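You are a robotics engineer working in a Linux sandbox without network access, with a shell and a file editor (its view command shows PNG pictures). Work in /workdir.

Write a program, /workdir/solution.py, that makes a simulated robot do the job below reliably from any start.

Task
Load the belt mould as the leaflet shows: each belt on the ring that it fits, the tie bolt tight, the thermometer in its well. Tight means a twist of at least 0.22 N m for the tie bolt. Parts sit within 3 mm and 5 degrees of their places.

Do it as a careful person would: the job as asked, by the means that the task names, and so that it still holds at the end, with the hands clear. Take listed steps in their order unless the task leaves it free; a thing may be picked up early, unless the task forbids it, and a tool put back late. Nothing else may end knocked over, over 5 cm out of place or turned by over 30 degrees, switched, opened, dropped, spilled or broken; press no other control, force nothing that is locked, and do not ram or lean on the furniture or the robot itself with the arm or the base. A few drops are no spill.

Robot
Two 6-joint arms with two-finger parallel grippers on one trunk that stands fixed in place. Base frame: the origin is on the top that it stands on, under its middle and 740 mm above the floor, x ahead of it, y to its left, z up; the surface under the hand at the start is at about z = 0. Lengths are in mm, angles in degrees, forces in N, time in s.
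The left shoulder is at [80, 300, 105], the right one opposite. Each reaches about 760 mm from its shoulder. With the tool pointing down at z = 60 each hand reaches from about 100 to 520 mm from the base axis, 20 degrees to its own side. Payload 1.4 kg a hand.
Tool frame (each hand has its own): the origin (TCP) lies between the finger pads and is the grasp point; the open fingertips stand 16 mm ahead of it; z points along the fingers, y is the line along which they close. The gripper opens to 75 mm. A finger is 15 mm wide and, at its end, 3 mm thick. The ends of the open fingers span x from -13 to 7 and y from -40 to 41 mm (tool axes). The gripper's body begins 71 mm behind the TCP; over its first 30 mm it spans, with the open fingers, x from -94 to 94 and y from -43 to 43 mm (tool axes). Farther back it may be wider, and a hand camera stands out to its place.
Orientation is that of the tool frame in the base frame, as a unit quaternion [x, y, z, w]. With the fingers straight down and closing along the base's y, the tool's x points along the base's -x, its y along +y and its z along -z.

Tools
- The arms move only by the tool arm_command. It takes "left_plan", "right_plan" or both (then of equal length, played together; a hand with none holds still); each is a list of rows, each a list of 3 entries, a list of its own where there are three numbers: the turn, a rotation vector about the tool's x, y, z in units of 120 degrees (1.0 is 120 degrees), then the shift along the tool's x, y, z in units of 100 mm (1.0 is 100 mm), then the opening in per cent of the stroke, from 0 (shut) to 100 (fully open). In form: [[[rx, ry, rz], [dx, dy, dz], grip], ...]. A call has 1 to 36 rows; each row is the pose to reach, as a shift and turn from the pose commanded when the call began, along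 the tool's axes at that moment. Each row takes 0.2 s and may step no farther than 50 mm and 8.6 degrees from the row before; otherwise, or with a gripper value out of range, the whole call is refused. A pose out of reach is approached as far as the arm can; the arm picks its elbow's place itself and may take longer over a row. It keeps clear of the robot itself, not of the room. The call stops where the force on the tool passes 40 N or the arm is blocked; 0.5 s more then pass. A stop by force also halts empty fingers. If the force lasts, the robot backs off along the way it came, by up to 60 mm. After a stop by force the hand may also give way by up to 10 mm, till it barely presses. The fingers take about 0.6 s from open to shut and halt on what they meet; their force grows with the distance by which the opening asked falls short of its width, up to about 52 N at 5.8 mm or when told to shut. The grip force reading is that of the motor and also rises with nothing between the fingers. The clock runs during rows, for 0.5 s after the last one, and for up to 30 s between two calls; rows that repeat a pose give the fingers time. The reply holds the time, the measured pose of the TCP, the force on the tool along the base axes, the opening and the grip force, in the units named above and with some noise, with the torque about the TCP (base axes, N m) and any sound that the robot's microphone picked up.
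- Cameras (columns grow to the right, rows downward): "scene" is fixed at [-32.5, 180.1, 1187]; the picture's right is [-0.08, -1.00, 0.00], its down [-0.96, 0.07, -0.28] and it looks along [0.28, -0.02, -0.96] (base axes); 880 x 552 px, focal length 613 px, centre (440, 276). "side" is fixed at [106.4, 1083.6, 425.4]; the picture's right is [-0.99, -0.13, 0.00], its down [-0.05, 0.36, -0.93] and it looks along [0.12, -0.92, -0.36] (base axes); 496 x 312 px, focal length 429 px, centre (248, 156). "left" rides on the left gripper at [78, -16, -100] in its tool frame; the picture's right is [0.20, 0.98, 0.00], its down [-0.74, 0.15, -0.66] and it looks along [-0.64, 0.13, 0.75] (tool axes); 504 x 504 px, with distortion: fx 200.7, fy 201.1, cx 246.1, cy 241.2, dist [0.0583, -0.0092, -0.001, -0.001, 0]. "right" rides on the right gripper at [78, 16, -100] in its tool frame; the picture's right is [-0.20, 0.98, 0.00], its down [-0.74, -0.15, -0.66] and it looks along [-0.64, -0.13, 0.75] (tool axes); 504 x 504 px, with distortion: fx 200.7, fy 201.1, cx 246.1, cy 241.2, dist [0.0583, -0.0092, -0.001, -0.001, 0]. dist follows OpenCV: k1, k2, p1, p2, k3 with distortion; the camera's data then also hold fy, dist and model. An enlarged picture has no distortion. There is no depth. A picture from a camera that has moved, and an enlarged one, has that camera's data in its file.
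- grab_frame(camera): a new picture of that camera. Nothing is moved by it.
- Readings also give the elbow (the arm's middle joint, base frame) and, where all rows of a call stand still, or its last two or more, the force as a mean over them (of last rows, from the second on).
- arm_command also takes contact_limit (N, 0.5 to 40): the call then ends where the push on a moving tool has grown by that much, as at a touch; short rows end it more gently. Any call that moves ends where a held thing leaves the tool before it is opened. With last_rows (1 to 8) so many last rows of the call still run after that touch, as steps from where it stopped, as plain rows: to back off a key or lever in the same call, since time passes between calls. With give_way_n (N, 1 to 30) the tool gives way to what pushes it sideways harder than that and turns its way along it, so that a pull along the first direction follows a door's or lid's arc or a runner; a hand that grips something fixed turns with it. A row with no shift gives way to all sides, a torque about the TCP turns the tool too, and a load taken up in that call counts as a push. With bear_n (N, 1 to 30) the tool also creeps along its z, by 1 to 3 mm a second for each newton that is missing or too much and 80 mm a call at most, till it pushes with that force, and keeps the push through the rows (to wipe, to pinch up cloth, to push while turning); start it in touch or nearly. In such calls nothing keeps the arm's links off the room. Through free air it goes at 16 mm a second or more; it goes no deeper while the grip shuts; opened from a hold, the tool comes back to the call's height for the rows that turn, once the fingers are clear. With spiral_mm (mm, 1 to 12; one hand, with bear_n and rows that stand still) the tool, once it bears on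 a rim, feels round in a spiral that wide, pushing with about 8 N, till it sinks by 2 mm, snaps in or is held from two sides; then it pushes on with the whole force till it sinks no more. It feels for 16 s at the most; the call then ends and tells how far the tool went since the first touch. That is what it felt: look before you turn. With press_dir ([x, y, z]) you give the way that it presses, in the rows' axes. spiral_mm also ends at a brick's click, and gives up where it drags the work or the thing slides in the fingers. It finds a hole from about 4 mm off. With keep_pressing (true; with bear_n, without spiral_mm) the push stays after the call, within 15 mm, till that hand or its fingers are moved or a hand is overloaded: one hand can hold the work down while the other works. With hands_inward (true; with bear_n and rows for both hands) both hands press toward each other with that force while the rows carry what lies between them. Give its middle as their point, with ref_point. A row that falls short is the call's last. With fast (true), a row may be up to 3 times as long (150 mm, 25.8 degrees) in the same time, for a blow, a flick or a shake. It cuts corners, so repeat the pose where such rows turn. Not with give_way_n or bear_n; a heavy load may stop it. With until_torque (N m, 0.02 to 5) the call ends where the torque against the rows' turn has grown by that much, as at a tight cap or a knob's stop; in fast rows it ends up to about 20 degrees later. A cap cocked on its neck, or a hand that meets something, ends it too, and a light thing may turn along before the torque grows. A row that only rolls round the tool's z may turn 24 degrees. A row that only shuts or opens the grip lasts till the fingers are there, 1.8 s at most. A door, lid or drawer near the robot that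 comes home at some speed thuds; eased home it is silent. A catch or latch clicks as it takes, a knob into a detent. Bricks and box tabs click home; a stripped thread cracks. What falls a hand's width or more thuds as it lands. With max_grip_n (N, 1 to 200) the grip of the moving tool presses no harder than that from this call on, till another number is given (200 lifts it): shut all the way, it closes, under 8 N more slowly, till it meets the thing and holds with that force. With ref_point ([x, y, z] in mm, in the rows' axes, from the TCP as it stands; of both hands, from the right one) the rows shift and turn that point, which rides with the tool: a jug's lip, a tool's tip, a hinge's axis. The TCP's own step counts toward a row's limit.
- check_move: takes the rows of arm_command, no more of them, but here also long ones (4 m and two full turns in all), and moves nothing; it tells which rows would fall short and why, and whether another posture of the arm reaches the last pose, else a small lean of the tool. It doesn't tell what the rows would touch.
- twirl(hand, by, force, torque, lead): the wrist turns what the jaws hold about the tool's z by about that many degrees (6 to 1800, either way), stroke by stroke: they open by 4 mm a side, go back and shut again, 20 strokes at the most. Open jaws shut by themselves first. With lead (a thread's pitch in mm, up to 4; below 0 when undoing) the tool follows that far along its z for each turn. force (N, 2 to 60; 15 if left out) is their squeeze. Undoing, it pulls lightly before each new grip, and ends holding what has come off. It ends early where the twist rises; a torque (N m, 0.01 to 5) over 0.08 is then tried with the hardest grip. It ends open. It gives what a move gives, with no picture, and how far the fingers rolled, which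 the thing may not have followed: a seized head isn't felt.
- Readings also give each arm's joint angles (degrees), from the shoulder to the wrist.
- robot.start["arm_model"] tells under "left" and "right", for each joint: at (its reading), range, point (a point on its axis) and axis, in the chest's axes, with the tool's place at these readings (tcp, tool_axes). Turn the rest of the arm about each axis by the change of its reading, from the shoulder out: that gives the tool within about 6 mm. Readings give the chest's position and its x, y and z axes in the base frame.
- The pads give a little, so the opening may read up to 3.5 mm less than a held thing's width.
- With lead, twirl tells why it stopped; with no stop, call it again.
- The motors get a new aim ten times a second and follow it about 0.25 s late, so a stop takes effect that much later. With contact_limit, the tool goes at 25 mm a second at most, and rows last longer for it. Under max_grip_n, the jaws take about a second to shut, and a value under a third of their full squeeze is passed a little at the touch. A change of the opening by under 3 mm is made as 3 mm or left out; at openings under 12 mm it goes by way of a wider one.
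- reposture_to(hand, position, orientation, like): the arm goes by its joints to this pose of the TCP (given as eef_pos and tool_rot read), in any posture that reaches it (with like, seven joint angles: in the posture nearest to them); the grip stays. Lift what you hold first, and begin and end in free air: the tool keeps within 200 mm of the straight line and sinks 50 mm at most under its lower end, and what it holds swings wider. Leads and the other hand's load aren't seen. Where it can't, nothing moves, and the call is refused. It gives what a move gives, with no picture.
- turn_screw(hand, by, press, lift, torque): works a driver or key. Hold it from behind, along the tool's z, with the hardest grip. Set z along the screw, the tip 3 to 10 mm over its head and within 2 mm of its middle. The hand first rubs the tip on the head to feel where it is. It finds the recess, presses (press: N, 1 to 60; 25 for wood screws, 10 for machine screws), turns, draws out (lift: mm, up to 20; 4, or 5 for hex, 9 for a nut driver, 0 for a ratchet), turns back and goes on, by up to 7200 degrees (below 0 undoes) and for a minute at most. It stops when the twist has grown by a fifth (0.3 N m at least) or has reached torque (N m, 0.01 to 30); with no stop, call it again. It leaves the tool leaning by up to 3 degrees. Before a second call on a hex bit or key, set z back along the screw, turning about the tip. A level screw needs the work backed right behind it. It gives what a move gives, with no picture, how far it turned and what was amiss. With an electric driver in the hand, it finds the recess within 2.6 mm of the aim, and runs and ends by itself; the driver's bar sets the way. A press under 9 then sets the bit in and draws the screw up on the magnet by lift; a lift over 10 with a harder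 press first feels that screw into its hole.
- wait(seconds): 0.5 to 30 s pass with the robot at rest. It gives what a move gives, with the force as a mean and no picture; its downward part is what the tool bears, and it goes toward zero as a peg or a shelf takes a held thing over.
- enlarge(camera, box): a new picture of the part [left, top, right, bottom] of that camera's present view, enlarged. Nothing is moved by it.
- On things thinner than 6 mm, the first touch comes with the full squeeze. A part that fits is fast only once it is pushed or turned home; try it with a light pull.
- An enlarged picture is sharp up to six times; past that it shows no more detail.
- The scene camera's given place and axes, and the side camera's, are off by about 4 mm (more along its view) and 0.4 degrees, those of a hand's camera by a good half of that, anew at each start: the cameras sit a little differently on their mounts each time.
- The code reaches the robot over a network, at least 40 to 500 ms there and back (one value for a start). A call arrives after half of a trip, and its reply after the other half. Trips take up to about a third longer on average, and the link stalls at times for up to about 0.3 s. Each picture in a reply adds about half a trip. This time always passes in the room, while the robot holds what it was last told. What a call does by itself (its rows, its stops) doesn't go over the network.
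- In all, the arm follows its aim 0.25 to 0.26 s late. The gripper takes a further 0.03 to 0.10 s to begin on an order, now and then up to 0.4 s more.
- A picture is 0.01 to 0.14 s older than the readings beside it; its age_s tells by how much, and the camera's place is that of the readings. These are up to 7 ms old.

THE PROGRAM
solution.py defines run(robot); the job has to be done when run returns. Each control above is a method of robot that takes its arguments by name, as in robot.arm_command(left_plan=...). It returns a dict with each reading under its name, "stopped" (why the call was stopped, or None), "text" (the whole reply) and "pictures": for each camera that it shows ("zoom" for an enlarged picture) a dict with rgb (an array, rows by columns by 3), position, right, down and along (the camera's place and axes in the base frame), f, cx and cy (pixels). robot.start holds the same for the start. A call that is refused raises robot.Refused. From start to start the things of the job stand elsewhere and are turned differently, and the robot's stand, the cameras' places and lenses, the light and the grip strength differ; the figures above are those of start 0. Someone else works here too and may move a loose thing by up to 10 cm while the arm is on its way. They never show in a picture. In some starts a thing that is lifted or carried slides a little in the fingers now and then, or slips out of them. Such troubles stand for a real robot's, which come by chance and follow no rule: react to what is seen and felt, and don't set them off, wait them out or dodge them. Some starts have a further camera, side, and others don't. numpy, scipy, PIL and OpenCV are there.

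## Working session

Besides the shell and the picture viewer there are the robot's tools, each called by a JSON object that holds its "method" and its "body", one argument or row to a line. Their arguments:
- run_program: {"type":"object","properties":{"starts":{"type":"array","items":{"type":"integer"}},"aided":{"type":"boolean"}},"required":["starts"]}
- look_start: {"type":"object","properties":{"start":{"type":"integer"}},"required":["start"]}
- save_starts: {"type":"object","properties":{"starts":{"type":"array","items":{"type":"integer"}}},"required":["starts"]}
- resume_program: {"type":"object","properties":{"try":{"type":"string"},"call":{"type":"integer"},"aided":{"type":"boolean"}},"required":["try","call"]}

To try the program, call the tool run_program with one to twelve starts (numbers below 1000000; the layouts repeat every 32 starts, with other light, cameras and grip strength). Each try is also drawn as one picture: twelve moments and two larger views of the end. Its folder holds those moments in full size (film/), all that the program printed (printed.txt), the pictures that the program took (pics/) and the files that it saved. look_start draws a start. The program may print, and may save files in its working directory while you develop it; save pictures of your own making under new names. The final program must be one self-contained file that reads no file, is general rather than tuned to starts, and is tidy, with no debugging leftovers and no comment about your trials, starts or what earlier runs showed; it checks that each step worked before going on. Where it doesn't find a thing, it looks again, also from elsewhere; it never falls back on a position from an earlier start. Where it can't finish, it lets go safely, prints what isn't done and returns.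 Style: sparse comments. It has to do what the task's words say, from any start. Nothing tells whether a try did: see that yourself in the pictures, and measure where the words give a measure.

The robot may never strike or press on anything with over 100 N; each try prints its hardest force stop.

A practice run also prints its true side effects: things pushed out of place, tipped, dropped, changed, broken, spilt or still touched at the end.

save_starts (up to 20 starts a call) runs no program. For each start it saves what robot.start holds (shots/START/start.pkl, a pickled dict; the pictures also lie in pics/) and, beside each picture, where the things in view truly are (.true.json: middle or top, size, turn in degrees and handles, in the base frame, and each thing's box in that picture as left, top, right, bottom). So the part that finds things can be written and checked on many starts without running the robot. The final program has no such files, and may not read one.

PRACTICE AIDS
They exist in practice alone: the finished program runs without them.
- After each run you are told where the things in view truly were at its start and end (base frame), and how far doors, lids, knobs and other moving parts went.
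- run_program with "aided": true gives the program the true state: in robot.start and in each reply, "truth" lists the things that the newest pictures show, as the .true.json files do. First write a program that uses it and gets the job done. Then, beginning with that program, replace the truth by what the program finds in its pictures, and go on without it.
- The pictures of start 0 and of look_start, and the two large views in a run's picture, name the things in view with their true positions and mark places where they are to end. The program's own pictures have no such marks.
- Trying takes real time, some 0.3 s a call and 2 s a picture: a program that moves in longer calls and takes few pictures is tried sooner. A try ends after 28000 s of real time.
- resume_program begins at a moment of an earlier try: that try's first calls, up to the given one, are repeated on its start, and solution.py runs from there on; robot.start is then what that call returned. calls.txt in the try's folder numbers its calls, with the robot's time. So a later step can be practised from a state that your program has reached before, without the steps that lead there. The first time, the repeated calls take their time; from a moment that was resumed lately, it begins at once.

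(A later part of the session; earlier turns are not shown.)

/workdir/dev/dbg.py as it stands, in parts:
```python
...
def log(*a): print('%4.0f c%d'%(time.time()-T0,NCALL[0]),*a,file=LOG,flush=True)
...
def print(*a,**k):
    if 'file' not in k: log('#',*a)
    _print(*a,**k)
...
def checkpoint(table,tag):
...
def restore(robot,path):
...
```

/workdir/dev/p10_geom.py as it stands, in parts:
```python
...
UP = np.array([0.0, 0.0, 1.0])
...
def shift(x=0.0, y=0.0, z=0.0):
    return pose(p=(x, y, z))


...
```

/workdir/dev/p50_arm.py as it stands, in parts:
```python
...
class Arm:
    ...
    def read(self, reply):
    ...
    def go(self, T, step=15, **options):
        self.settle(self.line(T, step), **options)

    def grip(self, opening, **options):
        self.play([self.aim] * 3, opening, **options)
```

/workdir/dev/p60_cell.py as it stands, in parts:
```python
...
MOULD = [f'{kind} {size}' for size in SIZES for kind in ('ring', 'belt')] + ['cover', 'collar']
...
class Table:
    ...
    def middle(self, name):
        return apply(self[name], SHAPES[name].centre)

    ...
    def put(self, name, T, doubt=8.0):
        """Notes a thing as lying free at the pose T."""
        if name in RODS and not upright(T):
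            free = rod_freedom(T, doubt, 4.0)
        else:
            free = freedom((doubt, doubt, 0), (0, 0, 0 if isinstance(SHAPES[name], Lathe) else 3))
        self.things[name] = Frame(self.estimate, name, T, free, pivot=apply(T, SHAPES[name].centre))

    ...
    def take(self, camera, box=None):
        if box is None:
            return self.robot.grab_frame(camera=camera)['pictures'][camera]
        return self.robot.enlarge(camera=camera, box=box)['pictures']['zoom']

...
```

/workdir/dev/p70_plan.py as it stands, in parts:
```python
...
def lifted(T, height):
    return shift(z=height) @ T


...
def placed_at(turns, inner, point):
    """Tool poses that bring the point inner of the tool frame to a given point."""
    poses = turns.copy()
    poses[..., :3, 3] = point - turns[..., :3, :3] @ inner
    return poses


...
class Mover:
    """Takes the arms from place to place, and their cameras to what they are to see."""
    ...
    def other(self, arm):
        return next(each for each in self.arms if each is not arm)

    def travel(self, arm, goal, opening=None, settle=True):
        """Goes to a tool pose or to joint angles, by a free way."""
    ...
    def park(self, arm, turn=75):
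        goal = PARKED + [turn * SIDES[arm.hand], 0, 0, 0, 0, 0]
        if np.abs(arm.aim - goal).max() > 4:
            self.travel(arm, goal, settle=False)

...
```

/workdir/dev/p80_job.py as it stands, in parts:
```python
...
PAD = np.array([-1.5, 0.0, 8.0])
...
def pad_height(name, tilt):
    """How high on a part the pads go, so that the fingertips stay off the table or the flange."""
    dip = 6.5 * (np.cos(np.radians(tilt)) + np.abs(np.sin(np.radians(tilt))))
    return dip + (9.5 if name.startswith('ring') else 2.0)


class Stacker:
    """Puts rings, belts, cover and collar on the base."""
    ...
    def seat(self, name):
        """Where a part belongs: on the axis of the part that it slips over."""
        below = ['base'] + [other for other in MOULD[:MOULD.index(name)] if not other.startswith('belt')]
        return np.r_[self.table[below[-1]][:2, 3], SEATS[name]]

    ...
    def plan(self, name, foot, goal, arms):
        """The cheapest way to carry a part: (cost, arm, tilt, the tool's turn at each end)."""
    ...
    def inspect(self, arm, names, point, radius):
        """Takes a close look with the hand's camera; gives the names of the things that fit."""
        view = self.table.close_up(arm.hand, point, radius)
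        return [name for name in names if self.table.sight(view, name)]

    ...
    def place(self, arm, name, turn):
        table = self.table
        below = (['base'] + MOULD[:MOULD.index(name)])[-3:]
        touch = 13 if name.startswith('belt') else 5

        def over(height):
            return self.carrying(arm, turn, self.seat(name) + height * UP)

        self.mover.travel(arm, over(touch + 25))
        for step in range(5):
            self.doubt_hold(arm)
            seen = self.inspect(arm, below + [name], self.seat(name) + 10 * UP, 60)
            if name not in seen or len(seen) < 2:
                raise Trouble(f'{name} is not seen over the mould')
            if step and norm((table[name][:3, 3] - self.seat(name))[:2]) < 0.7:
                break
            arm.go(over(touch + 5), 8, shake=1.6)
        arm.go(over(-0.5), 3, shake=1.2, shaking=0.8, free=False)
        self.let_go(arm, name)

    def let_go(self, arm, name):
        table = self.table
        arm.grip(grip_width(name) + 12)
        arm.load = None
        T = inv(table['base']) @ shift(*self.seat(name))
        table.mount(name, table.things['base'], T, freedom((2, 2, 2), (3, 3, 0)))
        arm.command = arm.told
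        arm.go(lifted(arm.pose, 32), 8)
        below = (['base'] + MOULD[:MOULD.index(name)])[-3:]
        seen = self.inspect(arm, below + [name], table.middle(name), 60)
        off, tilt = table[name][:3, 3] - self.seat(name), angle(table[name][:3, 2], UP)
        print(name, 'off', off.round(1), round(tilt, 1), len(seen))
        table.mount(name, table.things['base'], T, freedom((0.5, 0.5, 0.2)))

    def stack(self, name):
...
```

```bash
cd /workdir; grep -v "see scene" runs/012_start0/log.txt | cut -c1-170 | sed 's/  */ /g'
```

```text
 46 c14 # missing []
 61 c16 settle left 18 err [-0.6 -0.2 -0.7] 0.2 q [-12. -34. 111. 82. -0. -0.] F [-0.2, 0.2, -1.7] w 74.9
 64 c17 see left fingers OK sup 0.91 sh 1.00 moved [ 2.2 -1.2 0.7] 0.1
 64 c17 see left group OK sup 0.68 sh 0.93 moved [9.2 2.6 8. ] 2.9
 64 c17 see left base OK sup 0.72 sh 1.00 moved [ 0.1 -0.2 0.1] 0.5
 64 c17 see left holder OK sup 0.62 sh 0.85 moved [-0.2 -0.1 0.3] 0.1
 64 c17 see left ring 60 OK sup 0.84 sh 0.88 moved [-0.4 0.2 0.2] 0.0
 64 c17 see left ring 36 OK sup 0.80 sh 0.98 moved [0.3 0.1 0.2] 0.0
 64 c17 see left ring 48 OK sup 0.62 sh 1.00 moved [-0.1 0. -0.1] 0.0
 64 c17 see left ring 54 no sup 0.46 sh 0.84 moved [-0. -0. -0.] 0.0
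 64 c17 see left ring 54 no sup 0.30 sh 0.84 moved [-0. 0. -0.1] 0.0
 64 c17 see left ring 42 OK sup 0.62 sh 1.00 moved [-0.1 0. -0.1] 0.0
 64 c17 see left belt 36 OK sup 0.70 sh 0.71 moved [-0.1 -0.1 -0. ] 0.0
 70 c18 settle left 15 err [-0.4 2. -1.4] 0.4 q [-64. -14. 108. 75. -7. 31.] F [-0.4, 0.5, -1.3] w 74.9
 73 c19 see left fingers OK sup 0.82 sh 1.00 moved [-0. -0. -0.1] 0.0
 73 c19 see left group OK sup 0.76 sh 0.87 moved [-6.2 -2. -2.5] 0.7
 73 c19 see left base OK sup 0.80 sh 0.99 moved [ 0.2 -1.7 -1.1] 0.4
 73 c19 see left holder OK sup 0.62 sh 0.50 moved [ 0.2 -0. 0.7] 0.1
 73 c19 see left belt 60 OK sup 0.91 sh 1.00 moved [-0.2 0.2 -0.2] 0.0
 73 c19 see left belt 42 OK sup 0.67 sh 1.00 moved [ 0.1 0.1 -0.1] 0.0
 73 c19 see left belt 54 OK sup 0.79 sh 1.00 moved [ 0. 0. -0.] 0.0
 81 c20 settle left 27 err [ 0.5 -2. -0.7] 0.4 q [ 43. -30. 117. 83. 5. -34.] F [0.1, 1.3, 0.2] w 74.9
 83 c21 see left fingers OK sup 0.89 sh 1.00 moved [-0. 0. -0.1] 0.0
 83 c21 see left group OK sup 0.70 sh 1.00 moved [1.4 1.6 0.5] 0.5
 84 c21 see left ring 48 OK sup 0.74 sh 1.00 moved [-0.2 0. 0.1] 0.0
 84 c21 see left ring 36 OK sup 0.71 sh 1.00 moved [0.6 0.4 0.3] 0.1
 84 c21 see left ring 42 OK sup 0.60 sh 1.00 moved [-0. 0. 0.3] 0.0
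 90 c22 settle left 23 err [-1.8 -0.1 -0.3] 0.3 q [-34. -3. 95. 73. -10. 32.] F [-1.5, 0.5, -2.0] w 74.9
 93 c23 see left fingers OK sup 0.86 sh 1.00 moved [ 0. -0.1 -0.1] 0.0
 93 c23 see left group OK sup 0.72 sh 1.00 moved [-1.5 0. 1.2] 0.1
 93 c23 see left base OK sup 0.81 sh 1.00 moved [-0.7 0.3 1.1] 0.1
 93 c23 see left holder no sup 0.52 sh 1.00 moved [ 0.1 0. -0.1] 0.0
 93 c23 see left holder no sup 0.48 sh 1.00 moved [-0.2 -0. -0.3] 0.0
 93 c23 see left belt 60 OK sup 0.91 sh 1.00 moved [-0.1 -0.4 0. ] 0.0
 94 c23 see left ring 54 OK sup 0.66 sh 1.00 moved [0. 0. 0.1] 0.0
 94 c23 see left cover OK sup 0.69 sh 1.00 moved [ 0.2 -0.2 -0. ] 0.0
 94 c23 see left belt 42 OK sup 0.67 sh 1.00 moved [ 0. -0. 0.] 0.0
 94 c23 [ 8.2 -5.5 -1. -0.1 -1.4 -0. -0.1 0.4 0.9 1.7 0.5 2.9 0.2 0.2 0.5] [ 0.9 0.2 -0. -0.5 0.1 0. ]
 108 c25 settle right 20 err [-0.9 1.1 -2. ] 0.4 q [34. 10. 76. 78. 0. 0.] F [-0.6, -2.2, -1.4] w 74.9
 111 c26 see right fingers OK sup 0.92 sh 1.00 moved [ 1.2 0.4 -2. ] 0.2
 111 c26 see right group OK sup 0.76 sh 1.00 moved [16.7 3.4 -2.5] 2.5
 111 c26 see right base OK sup 0.87 sh 1.00 moved [-0.2 -0.5 0.5] 0.1
 111 c26 see right holder OK sup 0.73 sh 1.00 moved [-0.2 0.3 -0.3] 0.2
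 111 c26 see right belt 36 OK sup 0.96 sh 1.00 moved [-0.1 0.5 0. ] 0.0
 111 c26 see right belt 54 OK sup 0.82 sh 1.00 moved [ 0. -0. 0.] 0.0
 112 c26 see right ring 54 OK sup 0.71 sh 1.00 moved [ 0.1 -0.1 -0.1] 0.0
 112 c26 see right ring 48 OK sup 0.62 sh 1.00 moved [ 0.2 -0.1 -0.3] 0.0
 112 c26 see right belt 42 OK sup 0.63 sh 1.00 moved [0. 0.1 0.1] 0.0
 112 c26 see right ring 42 no sup 0.50 sh 1.00 moved [ 0.2 -0.1 -0.2] 0.0
 112 c26 see right ring 42 no sup 0.44 sh 1.00 moved [ 0.1 -0.1 -0.2] 0.0
 118 c27 settle right 14 err [-0.2 -0.5 0.2] 0.4 q [ -8. 18. 76. 71. -10. 35.] F [1.0, 0.1, 0.9] w 74.9
 121 c28 see right fingers OK sup 0.92 sh 1.00 moved [ 0.1 -0.1 -0.2] 0.1
 121 c28 see right group OK sup 0.93 sh 1.00 moved [-3.2 -1.6 -5.2] 0.8
 121 c28 see right belt 54 OK sup 0.92 sh 1.00 moved [ 0.6 -0.1 -1.3] 0.2
 121 c28 see right belt 48 OK sup 0.97 sh 1.00 moved [ 0. -0.1 0.2] 0.0
 128 c29 settle right 24 err [ 0.5 -1.8 -1.8] 0.4 q [ 76. 22. 70. 77. 4. -29.] F [0.3, 0.3, 0.6] w 74.9
 131 c30 see right fingers OK sup 0.90 sh 1.00 moved [-0. 0. -0.2] 0.1
 131 c30 see right group OK sup 0.79 sh 0.88 moved [-0.1 0.5 2.8] 0.2
 131 c30 see right base OK sup 0.87 sh 0.97 moved [-0.3 -0.3 0.8] 0.1
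 131 c30 see right belt 60 OK sup 0.90 sh 1.00 moved [-0.2 0.2 0.1] 0.0
 131 c30 see right ring 54 OK sup 0.70 sh 0.88 moved [-0. -0.2 -0.1] 0.0
 131 c30 see right ring 60 OK sup 0.72 sh 1.00 moved [-0.1 -0. 0. ] 0.0
 131 c30 see right ring 48 OK sup 0.75 sh 0.28 moved [-0.1 -0. -0.1] 0.0
 131 c30 see right cover OK sup 0.65 sh 1.00 moved [-0. 0. -0.] 0.0
 137 c31 settle right 14 err [1. 2.9 0.2] 0.3 q [ 65. 27. 59. 74. -13. 36.] F [1.3, 0.6, -0.2] w 74.9
 140 c32 see right fingers OK sup 0.85 sh 1.00 moved [ 0.1 0. -0.1] 0.0
 140 c32 see right group OK sup 0.75 sh 0.97 moved [ 2. -1.6 0.6] 0.4
 140 c32 see right base OK sup 0.87 sh 1.00 moved [ 0.3 -0.5 0.3] 0.1
 140 c32 see right ring 60 OK sup 0.76 sh 0.91 moved [0.3 0. 0.3] 0.1
 140 c32 see right belt 36 OK sup 0.89 sh 0.63 moved [-0.2 -0.1 -0. ] 0.0
 140 c32 see right ring 54 OK sup 0.67 sh 1.00 moved [-0.1 -0. -0.1] 0.0
 140 c32 see right ring 48 OK sup 0.72 sh 1.00 moved [ 0.1 -0. 0. ] 0.0
 140 c32 see right belt 42 OK sup 0.65 sh 1.00 moved [0.1 0. 0. ] 0.0
 140 c32 see right ring 42 no sup 0.53 sh 1.00 moved [ 0. -0. -0.] 0.0
 140 c32 see right ring 42 no sup 0.40 sh 1.00 moved [-0.1 0. -0. ] 0.0
 140 c32 [ 5.6 -5.5 -1.1 -0.3 -1.5 -0. -0.6 1. 0.7 1.3 2.7 -1.9 0.2 0.1 0.8] [ 0.3 0. -0.8 -0.7 0.1 0. ]
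 140 c32 {'base': array([300.9, 98.3, 9.5]), 'roll': array([ 614.3, -482.5, 20. ]), 'holder': array([ 450.7, -231.9, 6.5]), 'leaflet': array([648. , 76.9, 134.6]
 140 c32 checkpoint cal
 140 c32 # ring 60 left 0.6 5
 156 c34 settle left 21 err [ 1. 0. -0.1] 0.1 q [-25. -30. 137. 68. 2. -35.] F [-0.6, 0.2, 0.3] w 64.0
 159 c35 see left ring 60 OK sup 0.86 sh 1.00 moved [-0.6 0.7 -0.3] 0.2
 162 c36 settle left 2 err [ 0.9 -0.5 1. ] 0.1 q [-25. -30. 143. 61. 2. -35.] F [-0.4, 1.3, -0.9] w 64.0
 163 c37 see left ring 60 OK sup 0.89 sh 1.00 moved [-0.4 0.2 -0.3] 0.2
 166 c38 settle left 4 err [0.1 0.2 0.3] 0.4 q [-25. -29. 148. 55. 2. -35.] F [1.6, -0.5, -0.6] w 64.0
 169 c39 grip (0,) {'max_grip_n': 25} 51.2 24.1
 176 c41 settle left 10 err [-0.2 0.7 -2.2] 0.5 q [-39. 14. 100. 59. -1. -3.] F [1.3, -1.7, -1.1] w 51.2
 179 c42 see left ring 60 OK sup 0.84 sh 0.93 moved [-0.3 0.4 -0. ] 0.4
 179 c42 # ring 60 is not seen over the mould
```

```bash
cd /workdir; cat > vv <<'E'
#!/usr/bin/env python
import sys,glob
from PIL import Image
r=glob.glob(f'/workdir/runs/{sys.argv[1]}*')[0];w=int(sys.argv[2]);cols=int(sys.argv[3]);fs=[]
for a in sys.argv[4:]:
    if '-' in a:
        lo,hi=map(int,a.split('-'));fs+=[f for f in sorted(glob.glob(r+'/v*.jpg')) if lo<=int(f[-7:-4])<=hi]
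    elif a[0]=='p': fs+=sorted(glob.glob(r+'/pics/%03d_*.png'%int(a[1:])))
    elif a[0]=='f': fs+=[sorted(glob.glob(r+'/film/*'))[int(a[1:])]]
    else: fs.append(r+'/v%03d.jpg'%int(a))
from PIL import ImageDraw
ims=[Image.open(f).convert('RGB') for f in fs];ims=[i.resize((w,w*i.height//i.width),Image.LANCZOS) for i in ims]
h=max(i.height for i in ims);cols=min(cols,len(ims));W=Image.new('RGB',(w*cols,h*-(-len(ims)//cols)))
for k,(i,f) in enumerate(zip(ims,fs)):
    ImageDraw.Draw(i).text((3,3),f.split('/')[-1][:-4],fill=(255,0,255));W.paste(i,(k%cols*w,k//cols*h))
W.save('/workdir/m.png')
E
chmod +x vv; ./vv 012 500 3 35 37 42
```

```text
(no output)
```

View /workdir/m.png

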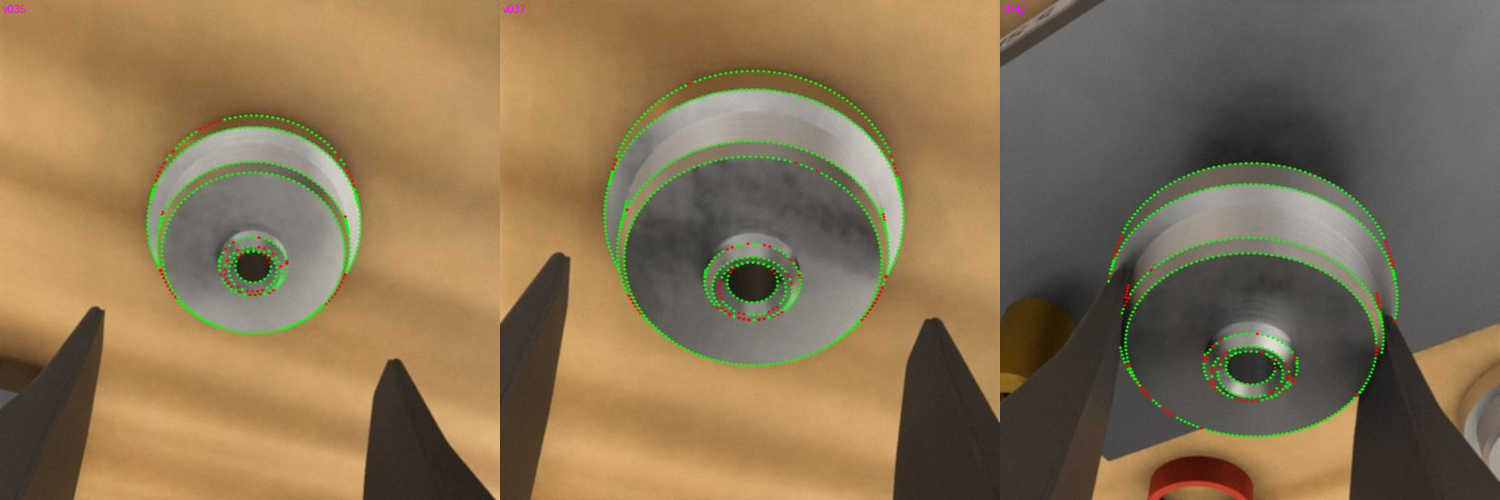

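```bash
cd /workdir; python - <<'E'
p='dev/p80_job.py';s=open(p).read()
s=s.replace("self.seat(name) + 10 * UP, 60)","self.seat(name) + 10 * UP, 130 if len(below) == 1 else 65)").replace("table.middle(name), 60)","table.middle(name), 130 if len(below) == 1 else 65)")
open(p,'w').write(s)
E
cat > dev/e7.py <<'E'

def run(robot):
    table=restore(robot,'/workdir/runs/012_start0/ck_cal.pkl');mover=Mover(table);st=Stacker(table,mover)
    for name in MOULD[:4]:
        try: st.stack(name)
        except Trouble as e: print(e);break
        checkpoint(table,name.replace(' ',''))
E
./mk e7; cat > lg <<'E'
#!/bin/bash
# lg RUN [regex to drop] [from call]
f=$(ls -d /workdir/runs/$1*|head -1)/log.txt
awk -v c=${3:-0} '{n=substr($2,2)+0; if(n>=c) print}' $f | grep -Ev "${2:-see .* OK}" | cut -c6-190 | sed 's/  */ /g; s/\[ /[/g; s/ \]/]/g; s/\. / /g'
E
chmod +x lg
```

```text
(no output)
```

{"method": "resume_program", "body": {
  "try": "012_start0",
  "call": 32
}}

```text
start 0: the program ran to its end; ended at 172 s after 28 calls; force stops 0; side effects: none; picture: runs/013_start0/film.png
truly, at the start (base frame, mm): largest mould ring middle [167.0, 234.0, 13.0], turned -67.0 degrees; uncured belt middle [151.0, 83.0, 6.0], turned -8.0 degrees; large mould ring middle [423.0, 148.0, 13.0], turned -117.0 degrees; uncured belt middle [555.0, -265.0, 6.0], turned 108.0 degrees; medium mould ring middle [320.0, 329.0, 13.0], turned -162.0 degrees; uncured belt middle [462.0, -383.0, 6.0], turned 103.0 degrees; small mould ring middle [383.0, 523.0, 13.0], turned 25.0 degrees; uncured belt middle [411.0, 18.0, 6.0], turned 110.0 degrees; smallest mould ring middle [172.0, 412.0, 13.0], turned -86.0 degrees; uncured belt middle [321.0, -124.0, 6.0], turned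 156.0 degrees; mould cover middle [476.0, 253.0, 10.0], turned 76.0 degrees; thrust collar middle [486.0, -29.0, 8.0], turned 46.0 degrees; dial thermometer middle [606.0, -382.0, 34.0], turned -117.0 degrees; tie bolt middle [301.0, -312.0, 12.0], turned 32.0 degrees; bolt holder middle [455.0, -230.0, 45.0], turned -90.0 degrees; mould base middle [305.0, 100.0, 24.0], turned -90.0 degrees
truly, at the end (base frame, mm): largest mould ring middle [305.0, 100.0, 31.0], turned -114.0 degrees; uncured belt middle [153.0, 83.0, 6.0], turned -8.0 degrees; large mould ring middle [423.0, 148.0, 13.0], turned -117.0 degrees; uncured belt middle [555.0, -265.0, 6.0], turned 108.0 degrees; medium mould ring middle [320.0, 329.0, 13.0], turned -162.0 degrees; uncured belt middle [462.0, -383.0, 6.0], turned 103.0 degrees; small mould ring middle [383.0, 523.0, 13.0], turned 25.0 degrees; uncured belt middle [411.0, 18.0, 6.0], turned 110.0 degrees; smallest mould ring middle [172.0, 412.0, 13.0], turned -86.0 degrees; uncured belt middle [321.0, -124.0, 6.0], turned 156.0 degrees; mould cover middle [476.0, 253.0, 10.0], turned 76.0 degrees; thrust collar middle [486.0, -29.0, 8.0], turned 46.0 degrees; dial thermometer middle [606.0, -382.0, 34.0], turned -117.0 degrees; tie bolt middle [301.0, -312.0, 12.0], turned 32.0 degrees; mould base middle [305.0, 100.0, 24.0], turned -90.0 degrees; bolt holder middle [455.0, -230.0, 45.0], turned -90.0 degrees
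ring 60 left 0.6 5
ring 60 off [ 0.  -0.3  0.1] 0.2 2
belt 60 right 0.9 10
the grip on belt 60 failed
```

```bash
cd /workdir; ./lg 013 xxx 40
```

```text
c41 settle left 10 err [-0.7 0.7 -1.9] 0.3 q [-40 14 100 59 -1 -3.] F [0.5, -0.3, -0.7] w 51.2
c42 see left base OK sup 0.94 sh 0.63 moved [-0.2 0.6 1.4] 0.2
c42 see left ring 60 OK sup 0.76 sh 0.93 moved [0.2 0.1 0.1] 0.4
c43 settle left 3 err [-1.5 0.4 -0.3] 0.3 q [-40 14 104 54 -1 -3.] F [0.3, 1.0, -2.2] w 51.2
c44 see left base OK sup 0.96 sh 0.65 moved [-0.4 -0.1 0.1] 0.1
c44 see left ring 60 OK sup 0.76 sh 0.92 moved [-0.1 0.1 0.1] 0.2
c45 settle left 1 err [0.7 -0.5 1.] 0.3 q [-40 14 104 55 -1 -3.] F [1.2, -0.3, -0.7] w 51.2
c46 see left base OK sup 0.95 sh 0.64 moved [0.2 -0.5 0.1] 0.0
c46 see left ring 60 OK sup 0.76 sh 0.93 moved [0 -0 -0.1] 0.0
c47 settle left 4 err [0.5 0 0.4] 0.3 q [-40 15 105 53 -1 -3.] F [1.5, -1.8, -1.7] w 51.2
c48 grip (np.float64(64.0),) {} 64.2 0.1
c49 settle left 5 err [0.3 -1.4 0.2] 0.6 q [-40 13 100 59 -1 -3.] F [-1.1, 0.6, -0.1] w 64.2
c50 see left base OK sup 0.95 sh 0.68 moved [-0.2 0.1 -0.2] 0.1
c50 see left ring 60 OK sup 0.76 sh 1.00 moved [0.1 -0.3 0.1] 0.2
c50 # ring 60 off [0 -0.3 0.1] 0.2 2
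c50 checkpoint ring60
c50 # belt 60 right 0.9 10
c53 settle right 31 err [-2.1 -2.5 0.8] 0.2 q [78 26 82 59 -1 2.] F [0.3, 1.2, 0.1] w 72.0
c54 see right belt 60 OK sup 0.98 sh 1.00 moved [-0.1 0.6 -0.9] 0.0
c55 settle right 2 err [0.9 0.7 0.4] 0.4 q [78 28 86 53 -1 2.] F [-0.7, -2.9, -0.7] w 72.0
c56 see right belt 60 OK sup 0.99 sh 1.00 moved [0.4 -0.3 -0.1] 0.1
c57 settle right 4 err [1.4 0.2 0.7] 0.3 q [78 30 89 49 -1 2.] F [-0.7, -2.9, -0.1] w 72.0
c58 grip (0,) {'max_grip_n': 5} 29.4 3.7
c59 grip (np.float64(72.0),) {} 72.3 0.1
c60 settle right 4 err [0.6 -0.4 -2.8] 0.3 q [78 27 81 59 -1 2.] F [0.1, 2.9, 1.2] w 72.3
c60 # the grip on belt 60 failed
```

```bash
cd /workdir; cat > dev/e8.py <<'E'

def run(robot):
    table=restore(robot,'/workdir/runs/013_start0/ck_ring60.pkl');mover=Mover(table);st=Stacker(table,mover)
    name='belt 60';cost,arm,tilt,turn,last=st.plan(name,table[name][:3,3],st.seat(name),mover.arms)
    def grasp(): return placed_at(turn, PAD, table[name][:3, 3] + pad_height(name, tilt) * UP)
    mover.park(mover.other(arm));mover.travel(arm,lifted(grasp(),30),72)
    for w in (58.5,57,55):
        table.put(name,table[name],2);st.inspect(arm,[name],table.middle(name),55)
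        G=grasp();arm.go(G,6,shake=1.3,shaking=0.8);arm.grip(w)
        arm.go(lifted(G,30),8);table.take(arm.hand,[130,110,370,350])
        arm.go(G,6,shake=1.3);arm.grip(72);arm.go(lifted(G,30),8)
    table.put(name,table[name],2);st.inspect(arm,[name],table.middle(name),55)
    G=lifted(grasp(),5)@shift(y=28.35);arm.go(lifted(G,20),opening=16);arm.go(G,6,shake=1.3,shaking=0.8);arm.grip(0,max_grip_n=8)
    arm.go(lifted(G,30),8);table.take(arm.hand,[80,110,400,400]);table.take('side',[200,100,320,200])
E
./mk e8
```

```text
(no output)
```

{"method": "resume_program", "body": {
  "try": "013_start0",
  "call": 50
}}

```text
start 0: the program ran to its end; ended at 223 s after 34 calls; force stops 0; side effects: mould belt is still touched; picture: runs/014_start0/film.png
truly, at the start (base frame, mm): largest mould ring middle [167.0, 234.0, 13.0], turned -67.0 degrees; uncured belt middle [151.0, 83.0, 6.0], turned -8.0 degrees; large mould ring middle [423.0, 148.0, 13.0], turned -117.0 degrees; uncured belt middle [555.0, -265.0, 6.0], turned 108.0 degrees; medium mould ring middle [320.0, 329.0, 13.0], turned -162.0 degrees; uncured belt middle [462.0, -383.0, 6.0], turned 103.0 degrees; small mould ring middle [383.0, 523.0, 13.0], turned 25.0 degrees; uncured belt middle [411.0, 18.0, 6.0], turned 110.0 degrees; smallest mould ring middle [172.0, 412.0, 13.0], turned -86.0 degrees; uncured belt middle [321.0, -124.0, 6.0], turned 156.0 degrees; mould cover middle [476.0, 253.0, 10.0], turned 76.0 degrees; thrust collar middle [486.0, -29.0, 8.0], turned 46.0 degrees; dial thermometer middle [606.0, -382.0, 34.0], turned -117.0 degrees; tie bolt middle [301.0, -312.0, 12.0], turned 32.0 degrees; bolt holder middle [455.0, -230.0, 45.0], turned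 -90.0 degrees; mould base middle [305.0, 100.0, 24.0], turned -90.0 degrees
truly, at the end (base frame, mm): largest mould ring middle [305.0, 100.0, 31.0], turned -114.0 degrees; uncured belt middle [150.0, 80.0, 34.0], turned 0.0 degrees; large mould ring middle [423.0, 148.0, 13.0], turned -117.0 degrees; uncured belt middle [555.0, -265.0, 6.0], turned 108.0 degrees; medium mould ring middle [320.0, 329.0, 13.0], turned -162.0 degrees; uncured belt middle [462.0, -383.0, 6.0], turned 103.0 degrees; small mould ring middle [383.0, 523.0, 13.0], turned 25.0 degrees; uncured belt middle [411.0, 18.0, 6.0], turned 110.0 degrees; smallest mould ring middle [172.0, 412.0, 13.0], turned -86.0 degrees; uncured belt middle [321.0, -124.0, 6.0], turned 156.0 degrees; mould cover middle [476.0, 253.0, 10.0], turned 76.0 degrees; thrust collar middle [486.0, -29.0, 8.0], turned 46.0 degrees; dial thermometer middle [606.0, -382.0, 34.0], turned -117.0 degrees; tie bolt middle [301.0, -312.0, 12.0], turned 32.0 degrees; mould base middle [305.0, 100.0, 24.0], turned -90.0 degrees
```

```bash
cd /workdir; ./lg 014 "settle" 40; ls runs/014*/pics/*.png | xargs -n1 basename | tr '\n' ' '
```

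```text
c54 see right belt 60 OK sup 1.00 sh 1.00 moved [0.6 0.5 -0.6] 0.1
c56 grip (58.5,) {} 59.3 0.0
c60 grip (72,) {} 72.3 0.1
c62 see right belt 60 OK sup 0.99 sh 1.00 moved [1.3 1.2 -0.2] 0.0
c64 grip (57,) {} 57.5 10.5
c68 grip (72,) {} 72.0 0.1
c70 see right belt 60 OK sup 1.00 sh 1.00 moved [0.8 -2.6 -0.1] 0.1
c72 grip (55,) {} 55.1 0.7
c76 grip (72,) {} 72.0 0.6
c78 see right belt 60 OK sup 0.98 sh 1.00 moved [-3.4 -2.8 -0.] 0.1
c81 grip (0,) {'max_grip_n': 8} 2.9 7.9
071_zoom.png 076_zoom.png 081_zoom.png 086_zoom.png 091_zoom.png 096_zoom.png 100_zoom.png 105_zoom.png 111_zoom.png 112_zoom.png 
```

```bash
cd /workdir; ./vv 014 380 4 p76 p86 p96 p111; ./lg 014 "see" 54 | cut -c1-60 | head -22
```

```text
c55 settle right 6 err [1.2 3.4 1.6] 0.5 q [78 30 88 49 -1 2
c56 grip (58.5,) {} 59.3 0.0
c57 settle right 4 err [0.7 -1.7 -1.8] 0.3 q [78 28 85 55 -1
c59 settle right 5 err [1.3 2 11.6] 1.4 q [78 28 88 49 -2 2.
c60 grip (72,) {} 72.3 0.1
c61 settle right 3 err [-1.5 -1.9 -11.] 1.4 q [78 29 85 54 -
c63 settle right 4 err [1 -0.5 1.9] 0.2 q [78 29 88 49 -1 2.
c64 grip (57,) {} 57.5 10.5
c65 settle right 4 err [-0.8 -0.9 -3.] 0.5 q [78 28 84 55 -1
c67 settle right 5 err [1.1 3.5 12.2] 1.7 q [78 28 88 49 -1 
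c68 grip (72,) {} 72.0 0.1
c69 settle right 3 err [-1.1 -1.6 -11.1] 1.5 q [78 30 84 54 
c71 settle right 4 err [0.3 0.7 0.6] 0.2 q [78 29 89 48 -1 2
c72 grip (55,) {} 55.1 0.7
c73 settle right 4 err [-0.6 0.7 0.1] 0.3 q [78 28 84 55 -1 
c75 settle right 6 err [-0.9 2.3 12.2] 1.6 q [78 28 89 49 -1
c76 grip (72,) {} 72.0 0.6
c77 settle right 3 err [0.5 -3 -12.8] 1.7 q [78 29 85 54 -2 
c79 settle right 3 err [1 -0.1 -0.6] 0.1 q [82 27 86 53 -2 6
c80 settle right 4 err [-0.3 1 2.2] 0.4 q [82 28 89 49 -2 6.
c81 grip (0,) {'max_grip_n': 8} 2.9 7.9
c82 settle right 4 err [0 -0.5 -1.2] 0.5 q [82 27 84 56 -2 6
```

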